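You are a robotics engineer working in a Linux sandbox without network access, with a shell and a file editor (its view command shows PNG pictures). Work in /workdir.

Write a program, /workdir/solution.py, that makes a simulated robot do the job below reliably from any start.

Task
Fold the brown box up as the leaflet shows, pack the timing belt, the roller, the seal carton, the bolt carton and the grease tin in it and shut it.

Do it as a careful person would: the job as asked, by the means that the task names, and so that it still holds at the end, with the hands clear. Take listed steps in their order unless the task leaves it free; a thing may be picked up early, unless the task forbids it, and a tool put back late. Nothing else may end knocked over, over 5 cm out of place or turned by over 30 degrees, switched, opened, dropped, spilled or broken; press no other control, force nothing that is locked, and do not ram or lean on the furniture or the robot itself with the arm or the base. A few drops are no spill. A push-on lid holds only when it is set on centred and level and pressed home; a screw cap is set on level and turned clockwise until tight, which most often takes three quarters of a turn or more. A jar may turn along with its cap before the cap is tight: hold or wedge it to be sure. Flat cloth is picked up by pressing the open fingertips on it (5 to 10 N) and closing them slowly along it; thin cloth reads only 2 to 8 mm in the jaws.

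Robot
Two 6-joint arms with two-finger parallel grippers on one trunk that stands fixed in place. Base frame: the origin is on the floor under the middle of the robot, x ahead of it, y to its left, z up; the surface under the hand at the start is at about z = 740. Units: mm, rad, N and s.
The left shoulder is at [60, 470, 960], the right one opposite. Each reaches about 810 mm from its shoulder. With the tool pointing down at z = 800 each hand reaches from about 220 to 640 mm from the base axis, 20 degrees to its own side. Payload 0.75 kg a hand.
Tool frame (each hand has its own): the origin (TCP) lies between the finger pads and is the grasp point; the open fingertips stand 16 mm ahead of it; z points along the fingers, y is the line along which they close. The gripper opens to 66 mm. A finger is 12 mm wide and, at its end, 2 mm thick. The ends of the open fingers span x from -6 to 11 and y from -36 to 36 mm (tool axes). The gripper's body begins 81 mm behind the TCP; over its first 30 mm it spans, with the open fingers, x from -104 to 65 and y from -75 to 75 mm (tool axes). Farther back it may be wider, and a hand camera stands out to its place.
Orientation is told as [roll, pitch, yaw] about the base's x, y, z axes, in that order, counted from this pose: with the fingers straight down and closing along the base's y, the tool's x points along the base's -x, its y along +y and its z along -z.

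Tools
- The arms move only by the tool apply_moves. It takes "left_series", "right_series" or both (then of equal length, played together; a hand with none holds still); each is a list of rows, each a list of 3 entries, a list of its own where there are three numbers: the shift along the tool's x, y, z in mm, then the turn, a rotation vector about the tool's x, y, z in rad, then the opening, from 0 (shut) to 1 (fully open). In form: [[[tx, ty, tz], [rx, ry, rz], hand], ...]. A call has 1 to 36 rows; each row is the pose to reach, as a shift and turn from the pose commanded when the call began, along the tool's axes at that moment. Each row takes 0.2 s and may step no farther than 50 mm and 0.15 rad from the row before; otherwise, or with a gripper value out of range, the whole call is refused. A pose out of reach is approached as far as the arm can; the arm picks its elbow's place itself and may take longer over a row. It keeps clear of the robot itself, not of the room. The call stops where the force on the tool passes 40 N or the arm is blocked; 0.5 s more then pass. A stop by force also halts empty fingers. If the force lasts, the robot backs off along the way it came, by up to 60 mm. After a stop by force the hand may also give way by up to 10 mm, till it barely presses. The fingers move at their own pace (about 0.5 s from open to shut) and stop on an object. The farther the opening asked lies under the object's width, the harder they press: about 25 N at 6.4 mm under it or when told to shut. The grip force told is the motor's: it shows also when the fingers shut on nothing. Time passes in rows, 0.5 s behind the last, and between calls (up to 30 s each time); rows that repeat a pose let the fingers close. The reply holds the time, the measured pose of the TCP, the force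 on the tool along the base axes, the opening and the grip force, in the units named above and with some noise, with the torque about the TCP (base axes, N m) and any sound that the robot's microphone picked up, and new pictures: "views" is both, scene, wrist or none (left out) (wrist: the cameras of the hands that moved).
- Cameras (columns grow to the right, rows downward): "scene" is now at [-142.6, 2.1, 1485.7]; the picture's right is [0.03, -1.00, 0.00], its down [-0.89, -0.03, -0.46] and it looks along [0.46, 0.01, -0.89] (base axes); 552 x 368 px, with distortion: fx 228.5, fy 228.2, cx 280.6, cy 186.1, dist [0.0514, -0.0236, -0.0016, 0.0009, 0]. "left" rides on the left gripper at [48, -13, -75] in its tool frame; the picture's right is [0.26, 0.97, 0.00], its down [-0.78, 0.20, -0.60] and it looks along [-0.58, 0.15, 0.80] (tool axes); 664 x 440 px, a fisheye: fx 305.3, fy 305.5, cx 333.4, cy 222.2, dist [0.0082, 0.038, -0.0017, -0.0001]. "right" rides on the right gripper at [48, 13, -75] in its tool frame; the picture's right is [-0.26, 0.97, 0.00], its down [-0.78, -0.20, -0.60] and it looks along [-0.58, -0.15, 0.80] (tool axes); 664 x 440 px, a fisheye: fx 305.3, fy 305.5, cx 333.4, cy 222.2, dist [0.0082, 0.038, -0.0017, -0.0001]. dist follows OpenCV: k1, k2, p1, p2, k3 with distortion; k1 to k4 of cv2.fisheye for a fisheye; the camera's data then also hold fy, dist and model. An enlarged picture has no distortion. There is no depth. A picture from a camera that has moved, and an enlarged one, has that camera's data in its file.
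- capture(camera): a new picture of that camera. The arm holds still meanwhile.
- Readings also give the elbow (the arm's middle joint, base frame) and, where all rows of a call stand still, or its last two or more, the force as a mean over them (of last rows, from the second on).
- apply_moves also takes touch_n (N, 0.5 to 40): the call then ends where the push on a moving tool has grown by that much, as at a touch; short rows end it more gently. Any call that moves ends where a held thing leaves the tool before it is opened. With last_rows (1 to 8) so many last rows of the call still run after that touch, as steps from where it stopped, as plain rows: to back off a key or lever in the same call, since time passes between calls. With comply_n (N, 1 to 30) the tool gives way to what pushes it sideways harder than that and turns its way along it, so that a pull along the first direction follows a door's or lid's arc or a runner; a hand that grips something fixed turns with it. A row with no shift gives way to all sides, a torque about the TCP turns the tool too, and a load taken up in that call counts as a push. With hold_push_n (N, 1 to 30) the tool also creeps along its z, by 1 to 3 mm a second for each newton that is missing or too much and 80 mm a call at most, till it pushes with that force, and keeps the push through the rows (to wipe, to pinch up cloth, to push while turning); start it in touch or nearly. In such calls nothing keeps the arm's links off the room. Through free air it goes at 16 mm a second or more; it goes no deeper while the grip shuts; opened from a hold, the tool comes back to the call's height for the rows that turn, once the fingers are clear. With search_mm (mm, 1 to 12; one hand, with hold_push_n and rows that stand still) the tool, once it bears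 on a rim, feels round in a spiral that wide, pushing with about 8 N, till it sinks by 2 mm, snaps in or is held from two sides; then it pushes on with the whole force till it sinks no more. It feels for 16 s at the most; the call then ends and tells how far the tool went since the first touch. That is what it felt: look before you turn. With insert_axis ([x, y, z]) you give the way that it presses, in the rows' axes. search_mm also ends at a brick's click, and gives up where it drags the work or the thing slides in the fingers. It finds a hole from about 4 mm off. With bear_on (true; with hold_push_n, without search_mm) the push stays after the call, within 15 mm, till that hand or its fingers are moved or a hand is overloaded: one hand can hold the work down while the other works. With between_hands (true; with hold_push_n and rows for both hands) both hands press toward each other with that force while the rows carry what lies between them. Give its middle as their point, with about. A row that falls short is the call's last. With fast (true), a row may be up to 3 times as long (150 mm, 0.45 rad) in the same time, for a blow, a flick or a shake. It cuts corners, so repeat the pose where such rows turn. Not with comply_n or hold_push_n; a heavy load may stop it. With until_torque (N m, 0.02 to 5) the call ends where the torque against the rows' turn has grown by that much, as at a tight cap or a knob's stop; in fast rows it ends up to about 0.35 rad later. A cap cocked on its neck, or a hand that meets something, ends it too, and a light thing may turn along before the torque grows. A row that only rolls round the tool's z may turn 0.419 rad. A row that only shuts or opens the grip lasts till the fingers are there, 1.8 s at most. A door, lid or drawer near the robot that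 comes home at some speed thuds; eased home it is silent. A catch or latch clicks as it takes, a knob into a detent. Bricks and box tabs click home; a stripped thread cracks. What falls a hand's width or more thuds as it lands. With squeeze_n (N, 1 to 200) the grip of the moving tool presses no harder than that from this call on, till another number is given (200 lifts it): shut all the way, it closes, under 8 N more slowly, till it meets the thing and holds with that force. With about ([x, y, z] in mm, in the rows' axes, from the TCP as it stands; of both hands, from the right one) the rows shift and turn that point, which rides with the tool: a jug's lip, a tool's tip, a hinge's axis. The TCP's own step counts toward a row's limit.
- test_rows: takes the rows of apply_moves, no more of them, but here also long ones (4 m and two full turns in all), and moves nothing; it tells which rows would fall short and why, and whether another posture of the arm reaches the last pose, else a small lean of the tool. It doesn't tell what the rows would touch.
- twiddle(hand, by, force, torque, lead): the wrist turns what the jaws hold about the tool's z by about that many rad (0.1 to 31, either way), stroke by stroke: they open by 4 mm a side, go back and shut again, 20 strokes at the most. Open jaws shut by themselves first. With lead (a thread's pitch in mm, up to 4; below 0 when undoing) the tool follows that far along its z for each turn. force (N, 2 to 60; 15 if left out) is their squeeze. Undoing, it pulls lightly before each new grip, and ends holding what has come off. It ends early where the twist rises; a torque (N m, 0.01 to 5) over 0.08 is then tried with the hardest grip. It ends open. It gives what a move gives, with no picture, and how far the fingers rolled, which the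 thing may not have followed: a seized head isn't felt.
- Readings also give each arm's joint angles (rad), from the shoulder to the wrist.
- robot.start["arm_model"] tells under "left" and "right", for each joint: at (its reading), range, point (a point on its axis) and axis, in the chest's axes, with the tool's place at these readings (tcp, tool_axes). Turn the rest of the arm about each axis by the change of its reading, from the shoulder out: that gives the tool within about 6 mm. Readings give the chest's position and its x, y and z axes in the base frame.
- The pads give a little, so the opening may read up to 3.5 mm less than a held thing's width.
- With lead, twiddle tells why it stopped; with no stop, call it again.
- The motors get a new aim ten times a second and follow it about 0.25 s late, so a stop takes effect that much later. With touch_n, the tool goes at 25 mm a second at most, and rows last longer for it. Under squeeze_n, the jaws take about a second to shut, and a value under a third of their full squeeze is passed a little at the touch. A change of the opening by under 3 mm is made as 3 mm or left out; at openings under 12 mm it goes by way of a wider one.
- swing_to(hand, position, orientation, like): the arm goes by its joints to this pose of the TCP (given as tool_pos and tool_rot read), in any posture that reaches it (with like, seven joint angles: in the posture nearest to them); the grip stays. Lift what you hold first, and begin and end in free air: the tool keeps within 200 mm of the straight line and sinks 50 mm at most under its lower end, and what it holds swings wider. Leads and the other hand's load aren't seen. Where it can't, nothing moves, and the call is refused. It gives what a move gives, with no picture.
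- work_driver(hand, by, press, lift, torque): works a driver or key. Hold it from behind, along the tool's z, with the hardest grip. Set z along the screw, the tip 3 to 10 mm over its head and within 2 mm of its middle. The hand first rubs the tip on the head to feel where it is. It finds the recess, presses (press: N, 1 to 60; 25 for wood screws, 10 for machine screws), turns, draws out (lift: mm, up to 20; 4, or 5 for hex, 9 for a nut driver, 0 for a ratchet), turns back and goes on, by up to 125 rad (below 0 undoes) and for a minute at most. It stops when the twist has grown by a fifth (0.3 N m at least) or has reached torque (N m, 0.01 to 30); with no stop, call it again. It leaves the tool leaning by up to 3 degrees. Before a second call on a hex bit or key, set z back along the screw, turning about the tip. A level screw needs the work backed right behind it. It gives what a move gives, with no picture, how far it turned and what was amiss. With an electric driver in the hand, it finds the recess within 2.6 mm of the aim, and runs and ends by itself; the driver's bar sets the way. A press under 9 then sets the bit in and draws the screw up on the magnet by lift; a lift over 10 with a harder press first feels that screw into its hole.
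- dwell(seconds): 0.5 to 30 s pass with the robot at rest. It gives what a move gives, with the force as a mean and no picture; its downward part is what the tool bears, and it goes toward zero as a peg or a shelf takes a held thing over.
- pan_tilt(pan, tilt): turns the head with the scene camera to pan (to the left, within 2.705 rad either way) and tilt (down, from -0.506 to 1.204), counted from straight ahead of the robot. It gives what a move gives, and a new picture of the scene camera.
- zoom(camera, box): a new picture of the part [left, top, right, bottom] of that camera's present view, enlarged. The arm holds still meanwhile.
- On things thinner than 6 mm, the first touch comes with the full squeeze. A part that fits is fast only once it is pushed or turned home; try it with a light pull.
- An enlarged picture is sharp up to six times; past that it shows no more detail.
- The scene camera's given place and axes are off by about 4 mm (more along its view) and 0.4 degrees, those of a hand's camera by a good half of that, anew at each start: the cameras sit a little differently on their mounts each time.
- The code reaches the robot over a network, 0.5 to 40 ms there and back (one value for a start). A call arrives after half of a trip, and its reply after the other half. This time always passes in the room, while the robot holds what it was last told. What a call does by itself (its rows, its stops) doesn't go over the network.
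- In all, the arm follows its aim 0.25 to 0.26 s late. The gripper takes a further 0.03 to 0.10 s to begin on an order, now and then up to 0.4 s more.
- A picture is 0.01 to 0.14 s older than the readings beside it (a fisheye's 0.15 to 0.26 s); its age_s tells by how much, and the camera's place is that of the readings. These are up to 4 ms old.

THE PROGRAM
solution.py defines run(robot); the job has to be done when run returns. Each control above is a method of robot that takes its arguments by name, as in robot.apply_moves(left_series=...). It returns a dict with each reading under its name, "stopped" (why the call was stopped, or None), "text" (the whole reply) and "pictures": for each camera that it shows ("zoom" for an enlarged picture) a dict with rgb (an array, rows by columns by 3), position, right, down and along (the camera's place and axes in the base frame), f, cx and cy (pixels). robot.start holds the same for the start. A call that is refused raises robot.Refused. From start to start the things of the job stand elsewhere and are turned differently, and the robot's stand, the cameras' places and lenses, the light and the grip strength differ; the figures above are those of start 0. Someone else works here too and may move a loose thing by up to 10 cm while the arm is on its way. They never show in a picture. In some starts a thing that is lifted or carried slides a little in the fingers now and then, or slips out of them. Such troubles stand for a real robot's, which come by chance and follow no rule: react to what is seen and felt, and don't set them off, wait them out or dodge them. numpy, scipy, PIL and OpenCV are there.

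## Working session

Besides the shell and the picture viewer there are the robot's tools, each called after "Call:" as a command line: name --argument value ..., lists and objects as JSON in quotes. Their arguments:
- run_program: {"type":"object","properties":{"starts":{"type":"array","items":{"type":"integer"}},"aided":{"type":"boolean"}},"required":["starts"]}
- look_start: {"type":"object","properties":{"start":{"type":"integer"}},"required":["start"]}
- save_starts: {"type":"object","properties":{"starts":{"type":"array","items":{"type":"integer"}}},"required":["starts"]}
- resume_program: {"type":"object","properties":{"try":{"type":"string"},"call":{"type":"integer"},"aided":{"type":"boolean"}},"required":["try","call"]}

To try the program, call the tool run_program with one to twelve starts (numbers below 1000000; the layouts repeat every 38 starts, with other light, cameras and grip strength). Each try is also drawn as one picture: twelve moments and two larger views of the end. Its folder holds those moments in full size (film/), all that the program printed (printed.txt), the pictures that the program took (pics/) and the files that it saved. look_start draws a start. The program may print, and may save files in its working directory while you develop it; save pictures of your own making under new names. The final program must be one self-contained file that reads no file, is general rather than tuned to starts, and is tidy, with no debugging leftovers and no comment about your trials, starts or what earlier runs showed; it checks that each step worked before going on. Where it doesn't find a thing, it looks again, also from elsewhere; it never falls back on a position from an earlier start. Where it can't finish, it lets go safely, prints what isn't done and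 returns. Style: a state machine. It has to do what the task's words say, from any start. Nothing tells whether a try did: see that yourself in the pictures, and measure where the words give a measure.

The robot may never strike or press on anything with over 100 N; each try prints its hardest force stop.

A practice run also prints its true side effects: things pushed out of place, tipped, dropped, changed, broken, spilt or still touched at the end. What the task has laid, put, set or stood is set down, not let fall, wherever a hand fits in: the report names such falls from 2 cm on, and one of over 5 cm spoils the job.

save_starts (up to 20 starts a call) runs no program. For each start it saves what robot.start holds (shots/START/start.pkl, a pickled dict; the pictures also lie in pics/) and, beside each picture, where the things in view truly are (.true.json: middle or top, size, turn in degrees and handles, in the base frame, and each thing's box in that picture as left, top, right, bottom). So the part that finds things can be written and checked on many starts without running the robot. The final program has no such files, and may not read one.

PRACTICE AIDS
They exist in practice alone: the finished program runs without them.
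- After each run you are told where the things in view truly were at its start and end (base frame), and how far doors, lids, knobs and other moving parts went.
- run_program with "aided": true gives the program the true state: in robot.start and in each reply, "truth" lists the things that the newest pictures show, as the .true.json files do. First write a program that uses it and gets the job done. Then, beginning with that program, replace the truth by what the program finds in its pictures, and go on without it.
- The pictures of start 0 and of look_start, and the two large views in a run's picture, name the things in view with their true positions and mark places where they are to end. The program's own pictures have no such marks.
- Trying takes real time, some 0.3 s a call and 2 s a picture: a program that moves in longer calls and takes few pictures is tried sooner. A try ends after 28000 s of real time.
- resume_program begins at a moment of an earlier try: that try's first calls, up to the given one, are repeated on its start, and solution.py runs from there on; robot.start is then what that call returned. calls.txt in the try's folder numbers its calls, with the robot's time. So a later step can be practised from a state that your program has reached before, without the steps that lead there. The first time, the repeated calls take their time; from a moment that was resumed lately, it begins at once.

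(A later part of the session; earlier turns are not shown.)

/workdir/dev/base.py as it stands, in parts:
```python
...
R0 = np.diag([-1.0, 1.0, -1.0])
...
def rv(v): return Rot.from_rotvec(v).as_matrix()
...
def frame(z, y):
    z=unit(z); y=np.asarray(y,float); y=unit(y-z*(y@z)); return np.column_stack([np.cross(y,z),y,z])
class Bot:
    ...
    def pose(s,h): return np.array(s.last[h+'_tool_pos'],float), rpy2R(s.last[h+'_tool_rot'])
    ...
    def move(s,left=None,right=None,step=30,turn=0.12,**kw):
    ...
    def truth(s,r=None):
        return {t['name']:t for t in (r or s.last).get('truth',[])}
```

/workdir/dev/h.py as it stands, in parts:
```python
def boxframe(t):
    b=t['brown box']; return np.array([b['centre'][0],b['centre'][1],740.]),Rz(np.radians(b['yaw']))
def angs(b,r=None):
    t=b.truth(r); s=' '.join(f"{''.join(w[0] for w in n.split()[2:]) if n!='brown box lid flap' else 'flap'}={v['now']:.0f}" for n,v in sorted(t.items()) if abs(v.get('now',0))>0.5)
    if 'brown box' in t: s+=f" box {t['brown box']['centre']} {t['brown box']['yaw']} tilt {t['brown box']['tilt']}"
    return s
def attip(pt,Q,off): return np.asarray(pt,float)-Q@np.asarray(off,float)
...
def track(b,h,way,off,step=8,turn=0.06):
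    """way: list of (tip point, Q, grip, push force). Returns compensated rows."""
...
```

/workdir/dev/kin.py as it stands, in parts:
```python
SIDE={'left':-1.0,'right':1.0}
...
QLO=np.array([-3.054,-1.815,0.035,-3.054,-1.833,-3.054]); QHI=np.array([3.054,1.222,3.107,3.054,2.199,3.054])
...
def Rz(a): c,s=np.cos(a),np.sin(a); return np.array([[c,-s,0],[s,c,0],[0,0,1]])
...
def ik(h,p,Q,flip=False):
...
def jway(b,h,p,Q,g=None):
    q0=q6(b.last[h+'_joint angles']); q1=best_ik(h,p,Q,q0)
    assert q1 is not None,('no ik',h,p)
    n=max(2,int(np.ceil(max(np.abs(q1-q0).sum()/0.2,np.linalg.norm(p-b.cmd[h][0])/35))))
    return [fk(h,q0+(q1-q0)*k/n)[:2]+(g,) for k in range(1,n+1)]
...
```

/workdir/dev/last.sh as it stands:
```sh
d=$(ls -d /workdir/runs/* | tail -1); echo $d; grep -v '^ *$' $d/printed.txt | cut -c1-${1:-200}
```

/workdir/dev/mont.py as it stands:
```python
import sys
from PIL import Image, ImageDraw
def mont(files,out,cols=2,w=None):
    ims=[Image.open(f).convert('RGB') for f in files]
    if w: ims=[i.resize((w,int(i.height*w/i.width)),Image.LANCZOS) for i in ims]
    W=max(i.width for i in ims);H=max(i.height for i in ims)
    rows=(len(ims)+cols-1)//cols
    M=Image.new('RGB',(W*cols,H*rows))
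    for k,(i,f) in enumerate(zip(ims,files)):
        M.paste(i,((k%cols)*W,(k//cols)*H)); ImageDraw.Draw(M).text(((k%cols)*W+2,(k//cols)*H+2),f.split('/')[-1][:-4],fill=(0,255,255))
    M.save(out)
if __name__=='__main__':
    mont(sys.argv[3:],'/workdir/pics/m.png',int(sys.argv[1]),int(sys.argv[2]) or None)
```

```bash
cd /workdir; sh dev/last.sh 250
```

```text
/workdir/runs/018_start3
[[ 0.1  1.   0. ]
 [ 1.  -0.1 -0. ]
 [ 0.   0.  -1. ]] [[-0.1 -0.8  0.6]
 [-1.   0.1 -0. ]
 [ 0.  -0.6 -0.8]]
   NOTE stopped in row 15 (left hand): the arm was blocked (arm near the other arm); the commanded pose is now the measured one
   NOTE left hand out of reach, approached as far as the arm can: row 20 (row 20: joint 6 at its end (1 is at the shoulder); short by 10.0 mm and 0.052 rad)
above l +y [-162.8   50.    94.2] -y [-114.6   34.1  136.5] F [-0.7  3.6  0.5] w 66.0 0.0  box [471.0, -46.0, 741.0] -5.0 tilt 0
   NOTE left hand out of reach, approached as far as the arm can: row 2 (row 2: joint 6 at its end (1 is at the shoulder); short by 9.0 mm and 0.035 rad)
down l +y [-160.6   50.9   87.2] -y [-111.6   35.8  128.7] F [-1.3  3.6  1.9] w 66.0 0.0  box [471.0, -46.0, 741.0] -5.0 tilt 0
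above r +y [-85.2 -65.8  24.3] -y [-151.2  -65.8   21.6] F [0.4 0.1 1.5] w 66.0 0.0  box [471.0, -46.0, 741.0] -5.0 tilt 0
press r +y [-90.2 -74.    3.2] -y [-155.6  -73.3    1.4] F [-2.9 -1.9 19.2] w 65.4 0.1  box [471.0, -46.0, 741.0] -5.0 tilt 0
shut r +y [-90.9 -74.2   3.2] -y [-149.   -73.7    1.9] F [-5.8 -8.3 18.1] w 58.2 0.0  box [470.0, -46.0, 741.0] -5.0 tilt 0
roll r +y [-91.  -74.4   3.1] -y [-148.7  -73.8    5.2] F [-3.9 -7.  15.1] w 57.7 0.1 ls=1 box [470.0, -46.0, 741.0] -5.0 tilt 0
   NOTE left hand out of reach, approached as far as the arm can: row 2 (row 2: joint 6 at its end (1 is at the shoulder); short by 9.0 mm and 0.035 rad)
in l +y [-158.7   53.    78.5] -y [-108.7   38.7  119.1] F [-1.8  3.3  1.5] w 66.0 0.1 ls=1 box [471.0, -45.0, 741.0] -5.0 tilt 0
open r +y [-86.  -71.    3.6] -y [-151.6  -71.2    5.8] F [-2.  -1.8  0.8] w 65.6 0.0 ls=1 box [474.0, -43.0, 741.0] -5.0 tilt 0
up r +y [-81.5 -68.4  67.3] -y [-147.3  -68.2   68.7] F [ 0.5  0.4 -1.2] w 65.8 0.1 ls=1 box [474.0, -43.0, 742.0] -5.0 tilt 0
```

```bash
cd /workdir; cat > dev/e11.py <<'EOF'
def run(robot):
    b=Bot(robot); o,B=np.array([471.,-46,740]),Rz(np.radians(-5))
    W=lambda *p:o+B@np.array(p,float); Z=np.zeros(3)
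    F=[2.5,33,16]
    def sh(tag,h='right'):
        p,Q=b.pose(h); w=b.last[h+'_grip_width']
        print(tag,h[0],'+y',(p+Q@[2.5,w/2,16]-o)@B,'-y',(p+Q@[2.5,-w/2,16]-o)@B,'F',np.array(b.last[h+'_ft_force'])@B,'w',w,b.last[h+'_grasp_force'],angs(b))
    def QR(tilt):
        t=np.radians(tilt); return frame(B@np.array([0,np.sin(t),-np.cos(t)]),B@[0,1,0])
    def mv(*w,kw={},**k): b.move(right=track(b,'right',w,F,**k),step=50,turn=0.15,**kw)
    Q=QR(2); X=-118; Y=-83
    b.move(left=jway(b,'left',np.array([330,300,1000]),R0,1),right=jway(b,'right',attip(W(X,Y,120),Q,F),Q,1),step=50,turn=0.15)
    mv((W(X,Y,14),Q,1,Z),step=20); sh('above')
    for top in (10,20,30,45):
        F[1]=33
        mv((W(X,Y,8),Q,1,Z))
        mv((W(X,Y,3.5),Q,1,[0,0,-20])); sh('press')
        if top==10: robot.capture(camera='right')
        g=58/66; F[1]=31
        mv((W(X,Y,3.5),Q,g,[0,0,-20])); sh('shut')
        mv((W(X,Y,3.5),QR(-top/2),g,[0,0,-20])); sh(top/2)
        mv((W(X,Y,3.5),QR(-top),g,[0,0,-20])); sh(top)
        mv((W(X,Y,3.5),QR(-top),1,[0,0,-5])); sh('open')
        mv((W(X,Y-6,30),QR(-top),1,Z),(W(X,Y-6,30),Q,1,Z)); sh('up')
    print(' '*2000)
EOF
cat dev/base.py dev/kin.py dev/h.py dev/e11.py > solution.py
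```

```text
(no output)
```

Call:
run_program --starts '[3]' --aided true

```text
start 3: the program ran to its end; ended at 48 s after 31 calls; force stops 0; side effects: none; picture: runs/019_start3/film.png
truly, at the start (base frame, mm): brown box middle [471.0, -46.0, 741.0], turned -5.0 degrees; timing belt middle [647.0, -276.0, 753.0], turned -160.0 degrees; brown box inside top [471.0, -44.0, 743.0], turned -5.0 degrees; roller middle [495.0, -353.0, 753.0], turned -121.0 degrees; seal carton middle [696.0, 361.0, 751.0], turned 65.0 degrees; bolt carton middle [570.0, 406.0, 752.0], turned -100.0 degrees; grease tin middle [358.0, 323.0, 752.0], turned 149.0 degrees; brown box left front ear middle [336.0, -152.0, 741.0], turned to -0.0 degrees (shut 90.0, open 0.0); brown box left side middle [346.0, -35.0, 741.0], turned to 0.0 degrees (shut 90.0, open 0.0); brown box left back ear middle [355.0, 80.0, 741.0], turned to 0.0 degrees (shut 90.0, open 0.0); brown box left lid wing middle [375.0, 193.0, 741.0], turned to 0.0 degrees (shut 90.0, open 0.0); brown box front wall middle [461.0, -161.0, 741.0], turned to -0.0 degrees (shut 90.0, open 0.0); brown box wall top middle [459.0, -188.0, 741.0], turned to -0.0 degrees (shut 90.0, open 0.0); brown box inner wall middle [456.0, -215.0, 741.0], turned to 0.0 degrees (shut 90.0, open 0.0); brown box back wall middle [480.0, 70.0, 741.0], turned to -0.0 degrees (shut 90.0, open 0.0); brown box lid middle [490.0, 180.0, 741.0], turned to 0.0 degrees (shut 90.0, open 0.0)
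truly, at the end (base frame, mm): brown box middle [477.0, -29.0, 742.0], turned -4.0 degrees; timing belt middle [647.0, -276.0, 753.0], turned -160.0 degrees; brown box inside top [477.0, -27.0, 743.0], turned -4.0 degrees; roller middle [495.0, -353.0, 753.0], turned -121.0 degrees; seal carton middle [696.0, 361.0, 751.0], turned 65.0 degrees; bolt carton middle [570.0, 406.0, 752.0], turned -100.0 degrees; grease tin middle [358.0, 323.0, 752.0], turned 149.0 degrees; brown box left front ear middle [343.0, -137.0, 742.0], turned to 0.0 degrees (shut 90.0, open 0.0); brown box wall top middle [466.0, -172.0, 742.0], turned to -0.0 degrees (shut 90.0, open 0.0); brown box front wall middle [468.0, -145.0, 742.0], turned to 0.1 degrees (shut 90.0, open 0.0); brown box inner wall middle [464.0, -199.0, 742.0], turned to -0.0 degrees (shut 90.0, open 0.0); brown box left side middle [352.0, -20.0, 742.0], turned to -0.0 degrees (shut 90.0, open 0.0); brown box left back ear middle [361.0, 95.0, 742.0], turned to 0.0 degrees (shut 90.0, open 0.0); brown box right front ear middle [593.0, -156.0, 742.0], turned to 0.1 degrees (shut 90.0, open 0.0); brown box left lid wing middle [379.0, 209.0, 742.0], turned to 0.0 degrees (shut 90.0, open 0.0); brown box back wall middle [486.0, 86.0, 742.0], turned to -0.0 degrees (shut 90.0, open 0.0)
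truly, parts that move: brown box left front ear turns from 90 (shut) to 0 (open) degrees: -0 at the start, -0.3 to 0.5 on the way, 0 at the end; brown box left side turns from 90 (shut) to 0 (open) degrees: 0 at the start, -0.1 to 0 on the way, -0 at the end; brown box left back ear turns from 90 (shut) to 0 (open) degrees: 0 at the start, 0 to 0 on the way, 0 at the end; brown box left lid wing turns from 90 (shut) to 0 (open) degrees: 0 at the start, 0 to 0 on the way, 0 at the end; brown box front wall turns from 90 (shut) to 0 (open) degrees: -0 at the start, -0 to 0.1 on the way, 0.1 at the end; brown box wall top turns from 90 (shut) to 0 (open) degrees: -0 at the start, -0 to -0 on the way, -0 at the end; brown box inner wall turns from 90 (shut) to 0 (open) degrees: 0 at the start, 0 to 0 on the way, -0 at the end; brown box back wall turns from 90 (shut) to 0 (open) degrees: -0 at the start, -0.1 to -0 on the way, -0 at the end
 [-115.3  -90.1    5.3] -y [-115.8 -141.2   26.8] F [-3.6 -6.4 23.6] w 55.4 0.1  box [476.0, -31.0, 742.0] -4.0 tilt 0
45 r +y [-114.6  -88.1    8.4] -y [-114.7 -126.3   46.9] F [-1.4 -6.  23. ] w 54.2 0.1  box [476.0, -31.0, 742.0] -4.0 tilt 0
open r +y [-114.3  -86.9    8.5] -y [-113.8 -129.7   53. ] F [-3.6 -9.2 19.4] w 61.8 0.0  box [476.0, -30.0, 742.0] -4.0 tilt 0
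up r +y [-116.7  -85.2   32.1] -y [-116.9 -151.1   29.7] F [ 2.2  4.  -1.7] w 66.0 0.1  box [477.0, -29.0, 742.0] -4.0 tilt 0
```

```bash
cd /workdir; sh dev/last.sh 250
```

```text
/workdir/runs/019_start3
above r +y [-117.8  -81.9   16. ] -y [-117.7 -147.9   13.6] F [0.4 0.2 1. ] w 66.0 0.1  box [471.0, -46.0, 741.0] -5.0 tilt 0
press r +y [-117.9  -83.5    6. ] -y [-117.9 -149.3    3.8] F [-1.  -0.6 26.2] w 65.8 0.0  box [471.0, -46.0, 742.0] -5.0 tilt 0
shut r +y [-118.1  -89.5    4.7] -y [-118.2 -148.9    3.6] F [-4.7 -8.5 33.3] w 59.4 4.4  box [471.0, -46.0, 742.0] -5.0 tilt 0
5.0 r +y [-116.9  -91.2    2.8] -y [-117.1 -147.2    8.1] F [-4.1 -8.  22.2] w 56.2 0.0  box [471.0, -45.0, 742.0] -5.0 tilt 0
10 r +y [-116.   -91.2    3.7] -y [-116.3 -146.2   14.1] F [-1.8 -6.6 21.8] w 56.0 0.0  box [471.0, -45.0, 742.0] -5.0 tilt 0
open r +y [-115.   -84.3    3.5] -y [-115.4 -148.5   15.2] F [-1.9 -6.   6.2] w 65.3 0.0  box [473.0, -39.0, 742.0] -5.0 tilt 0
up r +y [-116.5  -85.2   32. ] -y [-116.6 -151.2   29.5] F [ 2.5  3.2 -2.1] w 66.0 0.0  box [473.0, -39.0, 742.0] -5.0 tilt 0
press r +y [-118.8  -83.7    3.2] -y [-118.9 -149.7    1.2] F [-2.5 -3.4 22.7] w 66.0 0.0  box [473.0, -39.0, 742.0] -5.0 tilt 0
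shut r +y [-118.7  -90.1    2.2] -y [-119.1 -149.6    1. ] F [-5.8 -9.2 27.1] w 59.5 3.2  box [473.0, -39.0, 742.0] -5.0 tilt 0
10.0 r +y [-116.6  -90.5    3.9] -y [-116.9 -145.8   14.3] F [-3.8 -6.1 22.9] w 56.2 0.0  box [473.0, -39.0, 742.0] -5.0 tilt 0
20 r +y [-115.5  -90.3    5. ] -y [-116.  -142.4   24.5] F [-2.3 -6.3 23.2] w 55.6 0.0  box [473.0, -39.0, 742.0] -5.0 tilt 0
open r +y [-114.1  -84.6    5. ] -y [-114.  -144.7   27.5] F [-2.9 -6.5 10.4] w 64.1 0.1  box [475.0, -33.0, 742.0] -5.0 tilt 0
up r +y [-116.4  -85.6   31.9] -y [-116.3 -151.2   29.5] F [ 3.3  3.7 -2. ] w 65.6 0.0  box [476.0, -33.0, 742.0] -5.0 tilt 0
press r +y [-117.7  -84.7    3.1] -y [-117.8 -150.2    1.3] F [ 0.3  1.7 26.5] w 65.6 0.0  box [476.0, -33.0, 742.0] -5.0 tilt 0
shut r +y [-117.8  -90.1    2.1] -y [-117.9 -150.1    1. ] F [ -6.6 -10.6  26.5] w 60.0 5.7  box [475.0, -34.0, 742.0] -5.0 tilt 0
15.0 r +y [-115.3  -90.5    4.4] -y [-115.7 -144.2   19.2] F [-2.8 -5.7 21.2] w 55.7 0.1  box [475.0, -34.0, 742.0] -5.0 tilt 0
30 r +y [-113.9  -89.8    6.8] -y [-114.4 -137.4   34.3] F [-1.8 -5.6 22.5] w 55.0 0.1  box [475.0, -34.0, 742.0] -5.0 tilt 0
open r +y [-113.6  -87.6    6.7] -y [-113.5 -141.6   39. ] F [-1.8 -6.5 16.7] w 62.9 0.0  box [476.0, -32.0, 742.0] -5.0 tilt 0
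up r +y [-116.1  -85.7   31.8] -y [-116.  -151.6   29.4] F [ 2.2  3.3 -2.6] w 65.9 0.2  box [476.0, -31.0, 742.0] -5.0 tilt 0
press r +y [-118.8  -84.7    3. ] -y [-118.8 -150.7    1.3] F [-1.4 -2.  22.2] w 66.0 0.1  box [476.0, -31.0, 742.0] -5.0 tilt 0
shut r +y [-118.6  -89.8    2.2] -y [-118.9 -150.5    1. ] F [ -5.9 -10.4  26.9] w 60.7 5.4  box [476.0, -31.0, 742.0] -4.0 tilt 0
22.5 r +y [-115.3  -90.1    5.3] -y [-115.8 -141.2   26.8] F [-3.6 -6.4 23.6] w 55.4 0.1  box [476.0, -31.0, 742.0] -4.0 tilt 0
45 r +y [-114.6  -88.1    8.4] -y [-114.7 -126.3   46.9] F [-1.4 -6.  23. ] w 54.2 0.1  box [476.0, -31.0, 742.0] -4.0 tilt 0
open r +y [-114.3  -86.9    8.5] -y [-113.8 -129.7   53. ] F [-3.6 -9.2 19.4] w 61.8 0.0  box [476.0, -30.0, 742.0] -4.0 tilt 0
up r +y [-116.7  -85.2   32.1] -y [-116.9 -151.1   29.7] F [ 2.2  4.  -1.7] w 66.0 0.1  box [477.0, -29.0, 742.0] -4.0 tilt 0
```

```bash
cd /workdir; cat > dev/e12.py <<'EOF'
def run(robot):
    b=Bot(robot); o,B=boxframe(b.truth()); W=lambda *p:o+B@np.array(p,float); Z=np.zeros(3)
    rng=np.random.default_rng(1); out=[]
    park={'left':np.array([250,480,1000.]),'right':np.array([250,-480,1000.])}
    b.move(left=jway(b,'left',park['left'],R0,1),right=jway(b,'right',park['right'],R0,1),step=50,turn=0.15)
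    sc=[robot.capture(camera='scene')['pictures']['scene']]
    for h in ('right','left'):
        s=SIDE[h]; n=0
        while n<14:
            tip=W(rng.uniform(-150,100),rng.uniform(-170,0) if h=='right' else rng.uniform(60,280),rng.uniform(40,150))
            yaw=s*(0.8+rng.uniform(-1.6,1.6)); az=s*(0.8+rng.uniform(-1.2,1.2)); tl=rng.uniform(0,0.7)
            Q=rv(tl*np.array([np.sin(az),-np.cos(az),0]))@Rz(yaw)@R0
            p=attip(tip,Q,(2.5,0,16)); q=ik(h,p,Q)
            if q is None or np.any(q<QLO+.1) or np.any(q>QHI-.1) or q[4]<0.3: continue
            n+=1
            b.move(**{h:jway(b,h,p,Q,1)},step=50,turn=0.15)
            r=robot.dwell(seconds=0.5); pic=robot.capture(camera=h)['pictures'][h]
            out.append((h,{k:v for k,v in r.items() if k!='pictures'},pic,b.cmd[h]))
        b.move(**{h:jway(b,h,park[h],R0,1)},step=50,turn=0.15)
    pickle.dump((out,sc,robot.start['truth']),open('cal.pkl','wb'))
    print(' '*2000)
EOF
cat dev/base.py dev/kin.py dev/h.py dev/e12.py > solution.py
```

```text
(no output)
```

Call:
run_program --starts '[3,5]' --aided true

```text
start 3: the program ran to its end; ended at 185 s after 92 calls; force stops 0; side effects: none; picture: runs/020_start3/film.png
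truly, at the start (base frame, mm): brown box middle [471.0, -46.0, 741.0], turned -5.0 degrees; timing belt middle [647.0, -276.0, 753.0], turned -160.0 degrees; brown box inside top [471.0, -44.0, 743.0], turned -5.0 degrees; roller middle [495.0, -353.0, 753.0], turned -121.0 degrees; seal carton middle [696.0, 361.0, 751.0], turned 65.0 degrees; bolt carton middle [570.0, 406.0, 752.0], turned -100.0 degrees; grease tin middle [358.0, 323.0, 752.0], turned 149.0 degrees; brown box left front ear middle [336.0, -152.0, 741.0], turned to -0.0 degrees (shut 90.0, open 0.0); brown box left side middle [346.0, -35.0, 741.0], turned to 0.0 degrees (shut 90.0, open 0.0); brown box left back ear middle [355.0, 80.0, 741.0], turned to 0.0 degrees (shut 90.0, open 0.0); brown box left lid wing middle [375.0, 193.0, 741.0], turned to 0.0 degrees (shut 90.0, open 0.0); brown box front wall middle [461.0, -161.0, 741.0], turned to -0.0 degrees (shut 90.0, open 0.0); brown box wall top middle [459.0, -188.0, 741.0], turned to -0.0 degrees (shut 90.0, open 0.0); brown box inner wall middle [456.0, -215.0, 741.0], turned to 0.0 degrees (shut 90.0, open 0.0); brown box back wall middle [480.0, 70.0, 741.0], turned to -0.0 degrees (shut 90.0, open 0.0); brown box lid middle [490.0, 180.0, 741.0], turned to 0.0 degrees (shut 90.0, open 0.0)
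truly, at the end (base frame, mm): brown box middle [471.0, -46.0, 741.0], turned -5.0 degrees; timing belt middle [647.0, -276.0, 753.0], turned -160.0 degrees; brown box inside top [471.0, -44.0, 743.0], turned -5.0 degrees; roller middle [495.0, -353.0, 753.0], turned -121.0 degrees; seal carton middle [696.0, 361.0, 751.0], turned 65.0 degrees; bolt carton middle [570.0, 406.0, 752.0], turned -100.0 degrees; grease tin middle [358.0, 323.0, 752.0], turned 149.0 degrees; vice jaw middle [283.0, -730.0, 950.0], slid to -0.0 (shut 0.0, open 80.0); vice screw bar middle [208.0, -730.0, 926.0], turned to -0.0 degrees (shut 0.0, open 200.0); brown box left lid wing middle [375.0, 193.0, 741.0], turned to 0.0 degrees (shut 90.0, open 0.0); brown box lid flap middle [499.0, 286.0, 741.0], turned to 0.0 degrees (shut 90.0, open 0.0); brown box inner wall middle [456.0, -215.0, 741.0], turned to 0.0 degrees (shut 90.0, open 0.0); brown box left front ear middle [336.0, -152.0, 741.0], turned to -0.0 degrees (shut 90.0, open 0.0); brown box wall top middle [459.0, -188.0, 741.0], turned to -0.0 degrees (shut 90.0, open 0.0)
truly, parts that move: brown box left front ear turns from 90 (shut) to 0 (open) degrees: -0 at the start, -0 to -0 on the way, -0 at the end; brown box left side turns from 90 (shut) to 0 (open) degrees: 0 at the start, 0 to 0 on the way, 0 at the end; brown box left back ear turns from 90 (shut) to 0 (open) degrees: 0 at the start, 0 to 0 on the way, 0 at the end; brown box left lid wing turns from 90 (shut) to 0 (open) degrees: 0 at the start, 0 to 0 on the way, 0 at the end; brown box front wall turns from 90 (shut) to 0 (open) degrees: -0 at the start, -0 to -0 on the way, -0 at the end; brown box wall top turns from 90 (shut) to 0 (open) degrees: -0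 at the start, -0 to -0 on the way, -0 at the end; brown box inner wall turns from 90 (shut) to 0 (open) degrees: 0 at the start, 0 to 0 on the way, 0 at the end; brown box back wall turns from 90 (shut) to 0 (open) degrees: -0 at the start, -0 to -0 on the way, -0 at the end

start 5: the program ran to its end; ended at 155 s after 89 calls; force stops 0; side effects: none; picture: runs/020_start5/film.png
truly, at the start (base frame, mm): brown box middle [308.0, -122.0, 741.0], turned 1.0 degrees; timing belt middle [408.0, -385.0, 753.0], turned -127.0 degrees; brown box inside top [308.0, -120.0, 743.0], turned 1.0 degrees; roller middle [512.0, -302.0, 753.0], turned -93.0 degrees; seal carton middle [299.0, 355.0, 751.0], turned -32.0 degrees; bolt carton middle [604.0, 267.0, 752.0], turned -135.0 degrees; grease tin middle [457.0, 260.0, 752.0], turned -174.0 degrees; brown box front wall middle [309.0, -238.0, 741.0], turned to -0.0 degrees (shut 90.0, open 0.0); brown box lid middle [304.0, 104.0, 741.0], turned to 0.0 degrees (shut 90.0, open 0.0); brown box right front ear middle [435.0, -238.0, 741.0], turned to -0.0 degrees (shut 90.0, open 0.0); brown box lid flap middle [303.0, 210.0, 741.0], turned to 0.0 degrees (shut 90.0, open 0.0); brown box wall top middle [310.0, -265.0, 741.0], turned to -0.0 degrees (shut 90.0, open 0.0); brown box right side middle [433.0, -120.0, 741.0], turned to 0.0 degrees (shut 90.0, open 0.0); brown box inner wall middle [310.0, -292.0, 741.0], turned to 0.0 degrees (shut 90.0, open 0.0); brown box right lid wing middle [420.0, 109.0, 741.0], turned to 0.0 degrees (shut 90.0, open 0.0); brown box left lid wing middle [188.0, 106.0, 741.0], turned to 0.0 degrees (shut 90.0, open 0.0)
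truly, at the end (base frame, mm): brown box middle [308.0, -122.0, 741.0], turned 1.0 degrees; timing belt middle [408.0, -385.0, 753.0], turned -127.0 degrees; brown box inside top [308.0, -120.0, 743.0], turned 1.0 degrees; roller middle [512.0, -302.0, 753.0], turned -93.0 degrees; seal carton middle [299.0, 355.0, 751.0], turned -32.0 degrees; bolt carton middle [604.0, 267.0, 752.0], turned -135.0 degrees; grease tin middle [457.0, 260.0, 752.0], turned -174.0 degrees; brown box inner wall middle [310.0, -292.0, 741.0], turned to 0.0 degrees (shut 90.0, open 0.0); vice jaw middle [133.0, -780.0, 950.0], slid to -0.0 (shut 0.0, open 80.0); brown box wall top middle [310.0, -265.0, 741.0], turned to -0.0 degrees (shut 90.0, open 0.0); brown box left front ear middle [184.0, -241.0, 741.0], turned to -0.0 degrees (shut 90.0, open 0.0); brown box front wall middle [309.0, -238.0, 741.0], turned to -0.0 degrees (shut 90.0, open 0.0); scrap tray middle [375.0, 710.0, 753.0], turned -90.0 degrees; brown box lid flap middle [303.0, 210.0, 741.0], turned to 0.0 degrees (shut 90.0, open 0.0); brown box right front ear middle [435.0, -238.0, 741.0], turned to -0.0 degrees (shut 90.0, open 0.0); brown box left side middle [182.0, -124.0, 741.0], turned to 0.0 degrees (shut 90.0, open 0.0)
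truly, parts that move: brown box front wall turns from 90 (shut) to 0 (open) degrees: -0 at the start, -0 to -0 on the way, -0 at the end; brown box lid turns from 90 (shut) to 0 (open) degrees: 0 at the start, 0 to 0 on the way, 0 at the end; brown box right front ear turns from 90 (shut) to 0 (open) degrees: -0 at the start, -0 to -0 on the way, -0 at the end; brown box lid flap turns from 90 (shut) to 0 (open) degrees: 0 at the start, 0 to 0 on the way, 0 at the end; brown box wall top turns from 90 (shut) to 0 (open) degrees: -0 at the start, -0 to -0 on the way, -0 at the end; brown box right side turns from 90 (shut) to 0 (open) degrees: 0 at the start, 0 to 0 on the way, 0 at the end; brown box inner wall turns from 90 (shut) to 0 (open) degrees: 0 at the start, 0 to 0 on the way, 0 at the end; brown box right lid wing turns from 90 (shut) to 0 (open) degrees: 0 at the start, 0 to 0 on the way, 0 at the end
   NOTE left hand out of reach, approached as far as the arm can: row 18 (row 18: the arm would meet the robot's body; short by 36.0 mm and 0.087 rad)
   NOTE left hand out of reach, approached as far as the arm can: row 12 (row 12: the arm would meet the robot's body; short by 5.0 mm and 0.0 rad)
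   NOTE left hand out of reach, approached as far as the arm can: row 12 (row 12: the arm would meet the robot's body; short by 6.0 mm and 0.017 rad)
```

```bash
cd /workdir; ls runs | tail -3; sh dev/last.sh 250; d=$(ls -d runs/*start3 | tail -1); python3 dev/mont.py 4 400 $(ls $d/pics/*right.png | tail -8) $(ls $d/pics/*left.png | tail -4)
```

```text
019_start3
020_start3
020_start5
/workdir/runs/020_start5
   NOTE left hand out of reach, approached as far as the arm can: row 18 (row 18: the arm would meet the robot's body; short by 36.0 mm and 0.087 rad)
   NOTE left hand out of reach, approached as far as the arm can: row 12 (row 12: the arm would meet the robot's body; short by 5.0 mm and 0.0 rad)
   NOTE left hand out of reach, approached as far as the arm can: row 12 (row 12: the arm would meet the robot's body; short by 6.0 mm and 0.017 rad)
```

View /workdir/pics/m.png

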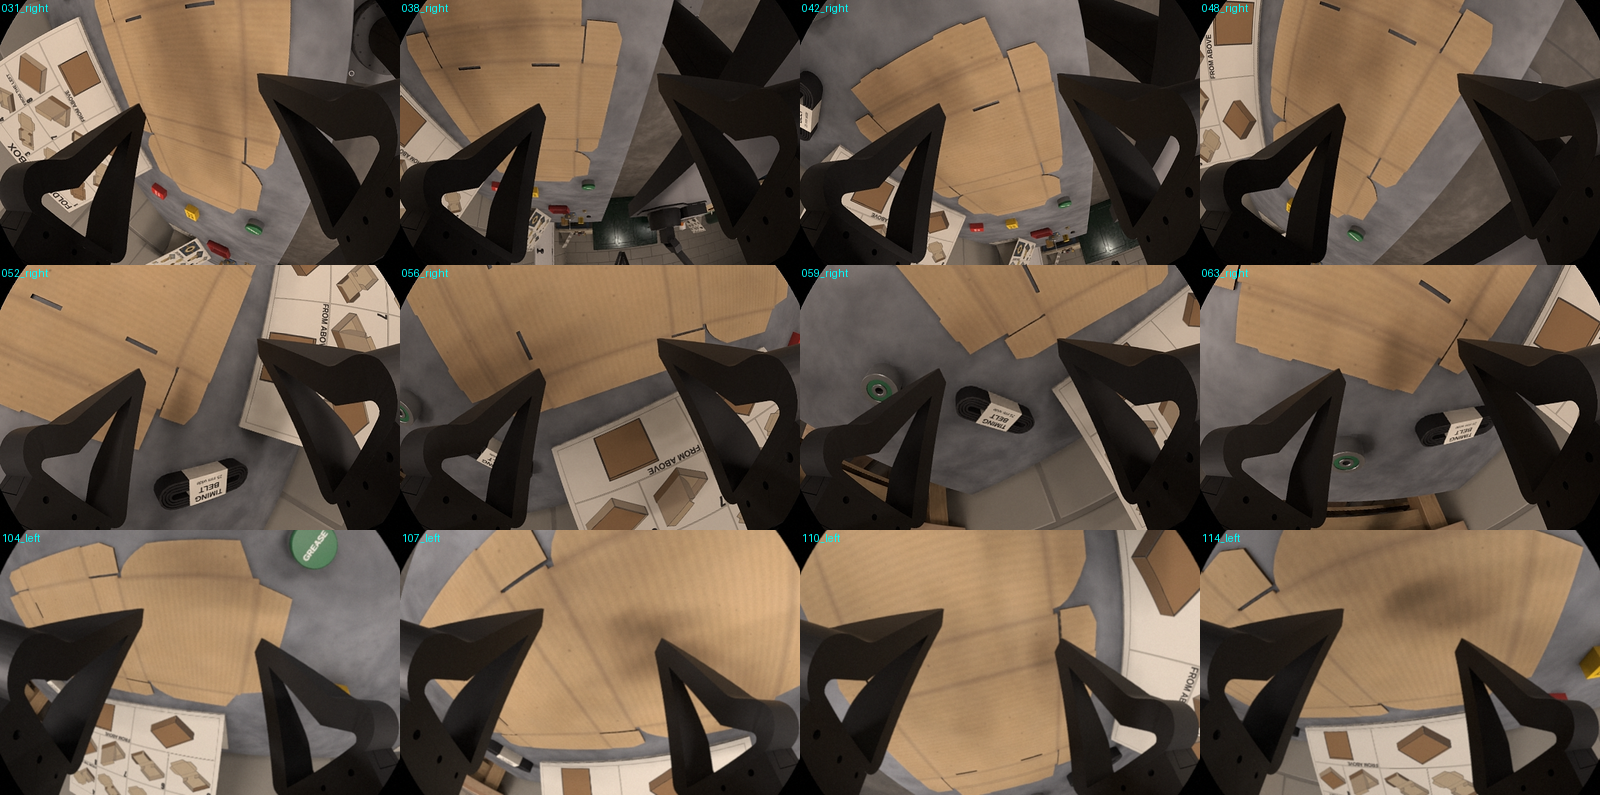

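```bash
cd /workdir; cat > dev/cam.py <<'EOF'
import cv2
class Cam:
    def __init__(s,pic):
        s.rgb=pic['rgb']; s.p=np.array(pic['position'],float)
        M=np.column_stack([pic['right'],pic['down'],pic['along']]).astype(float); u,_,v=np.linalg.svd(M); s.R=u@v
        s.f=np.array([pic['f'],pic.get('fy',pic['f'])]); s.c=np.array([pic['cx'],pic['cy']])
        s.k=np.array(pic.get('dist') or [0]*5,float); s.fish=len(s.k)==4
    def px(s,q):
        if s.fish:
            r=np.maximum(np.hypot(q[...,0],q[...,1]),1e-9); t=np.arctan2(r,q[...,2]); t2=t*t; k=s.k
            m=q[...,:2]*(t*(1+t2*(k[0]+t2*(k[1]+t2*(k[2]+t2*k[3]))))/r)[...,None]
        else:
            z=np.maximum(q[...,2],1e-3); x=q[...,0]/z; y=q[...,1]/z; r2=np.minimum(x*x+y*y,3.0); k=s.k
            d=1+r2*(k[0]+r2*(k[1]+r2*k[4]))
            m=np.stack([x*d+2*k[2]*x*y+k[3]*(r2+2*x*x),y*d+k[2]*(r2+2*y*y)+2*k[3]*x*y],-1)
        return m*s.f+s.c
    def project(s,P): return s.px((np.asarray(P,float)-s.p)@s.R)
    def sample(s,uv,img=None):
        uv=uv.astype(np.float32); return cv2.remap(s.rgb if img is None else img,uv[...,0],uv[...,1],cv2.INTER_LINEAR)
EOF
cat > dev/a7.py <<'EOF'
exec(open('dev/base.py').read()+open('dev/kin.py').read()+open('dev/h.py').read()+open('dev/cam.py').read())
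out,sc,truth=pickle.load(open('runs/020_start3/cal.pkl','rb'))
o,B=boxframe({t['name']:t for t in truth})
S=1.2
Y,X=np.meshgrid(np.arange(370,-220,-1/S),np.arange(170,-170,-1/S))
P=o+np.stack([X,Y,3+0*X],-1)@B.T
ims=[]
for i in (7,9,2,4,24,20):
    h,r,pic,c=out[i]; c=Cam(pic); im=c.sample(c.project(P)).copy()
    for x in (-149.5,-101.5,101.5,149.5): cv2.line(im,(0,int((170-x)*S)),(2000,int((170-x)*S)),(0,255,255),1)
    for y in (-192,-91.5,91.5,352): cv2.line(im,(int((370-y)*S),0),(int((370-y)*S),2000),(0,255,255),1)
    ims.append(im); print(i,h,(c.p-o)@B,pic['model'],pic['dist'])
cv2.imwrite('pics/m.png',np.vstack([np.hstack(ims[i:i+2]) for i in (0,2,4)])[...,::-1])
EOF
python3 dev/a7.py
```

```text
Traceback (most recent call last):
  File "/workdir/dev/a7.py", line 9, in <module>
    h,r,pic,c=out[i]; c=Cam(pic); im=c.sample(c.project(P)).copy()
                        ~~~^^^^^
  File "<string>", line 127, in __init__
ValueError: The truth value of an array with more than one element is ambiguous. Use a.any() or a.all()
```

View /workdir/pics/m.png

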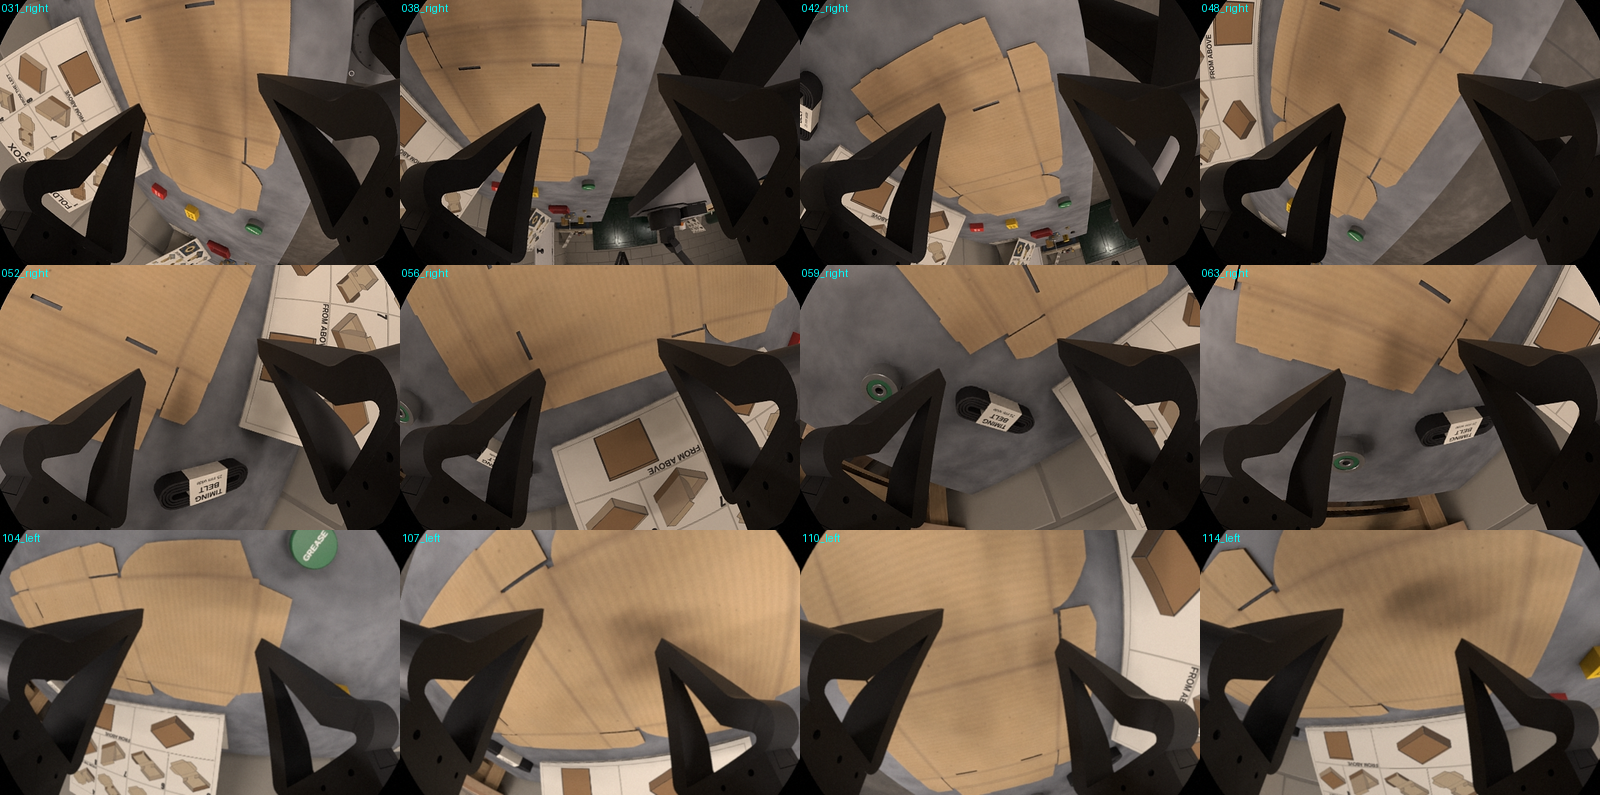

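```bash
cd /workdir; python3 - <<'EOF'
import re
s=open('dev/cam.py').read()
s=s.replace("s.k=np.array(pic.get('dist') or [0]*5,float); s.fish=len(s.k)==4","d=pic.get('dist'); s.k=np.zeros(5) if d is None or len(d)==0 else np.array(d,float); s.fish=len(s.k)==4")
open('dev/cam.py','w').write(s)
EOF
python3 dev/a7.py
```

```text
7 right [ -86.6 -227.1  199.3] fisheye [ 0.  0. -0. -0.]
9 right [-103.6 -105.1  221.7] fisheye [ 0.  0. -0. -0.]
2 right [-134.5  -55.4  138.6] fisheye [ 0.  0. -0. -0.]
4 right [ -42.2 -236.7  148.8] fisheye [ 0.  0. -0. -0.]
24 left [-157.2  295.9  201.1] fisheye [ 0.  0. -0. -0.]
20 left [ 50.8 311.9 174.3] fisheye [ 0.  0. -0. -0.]
```

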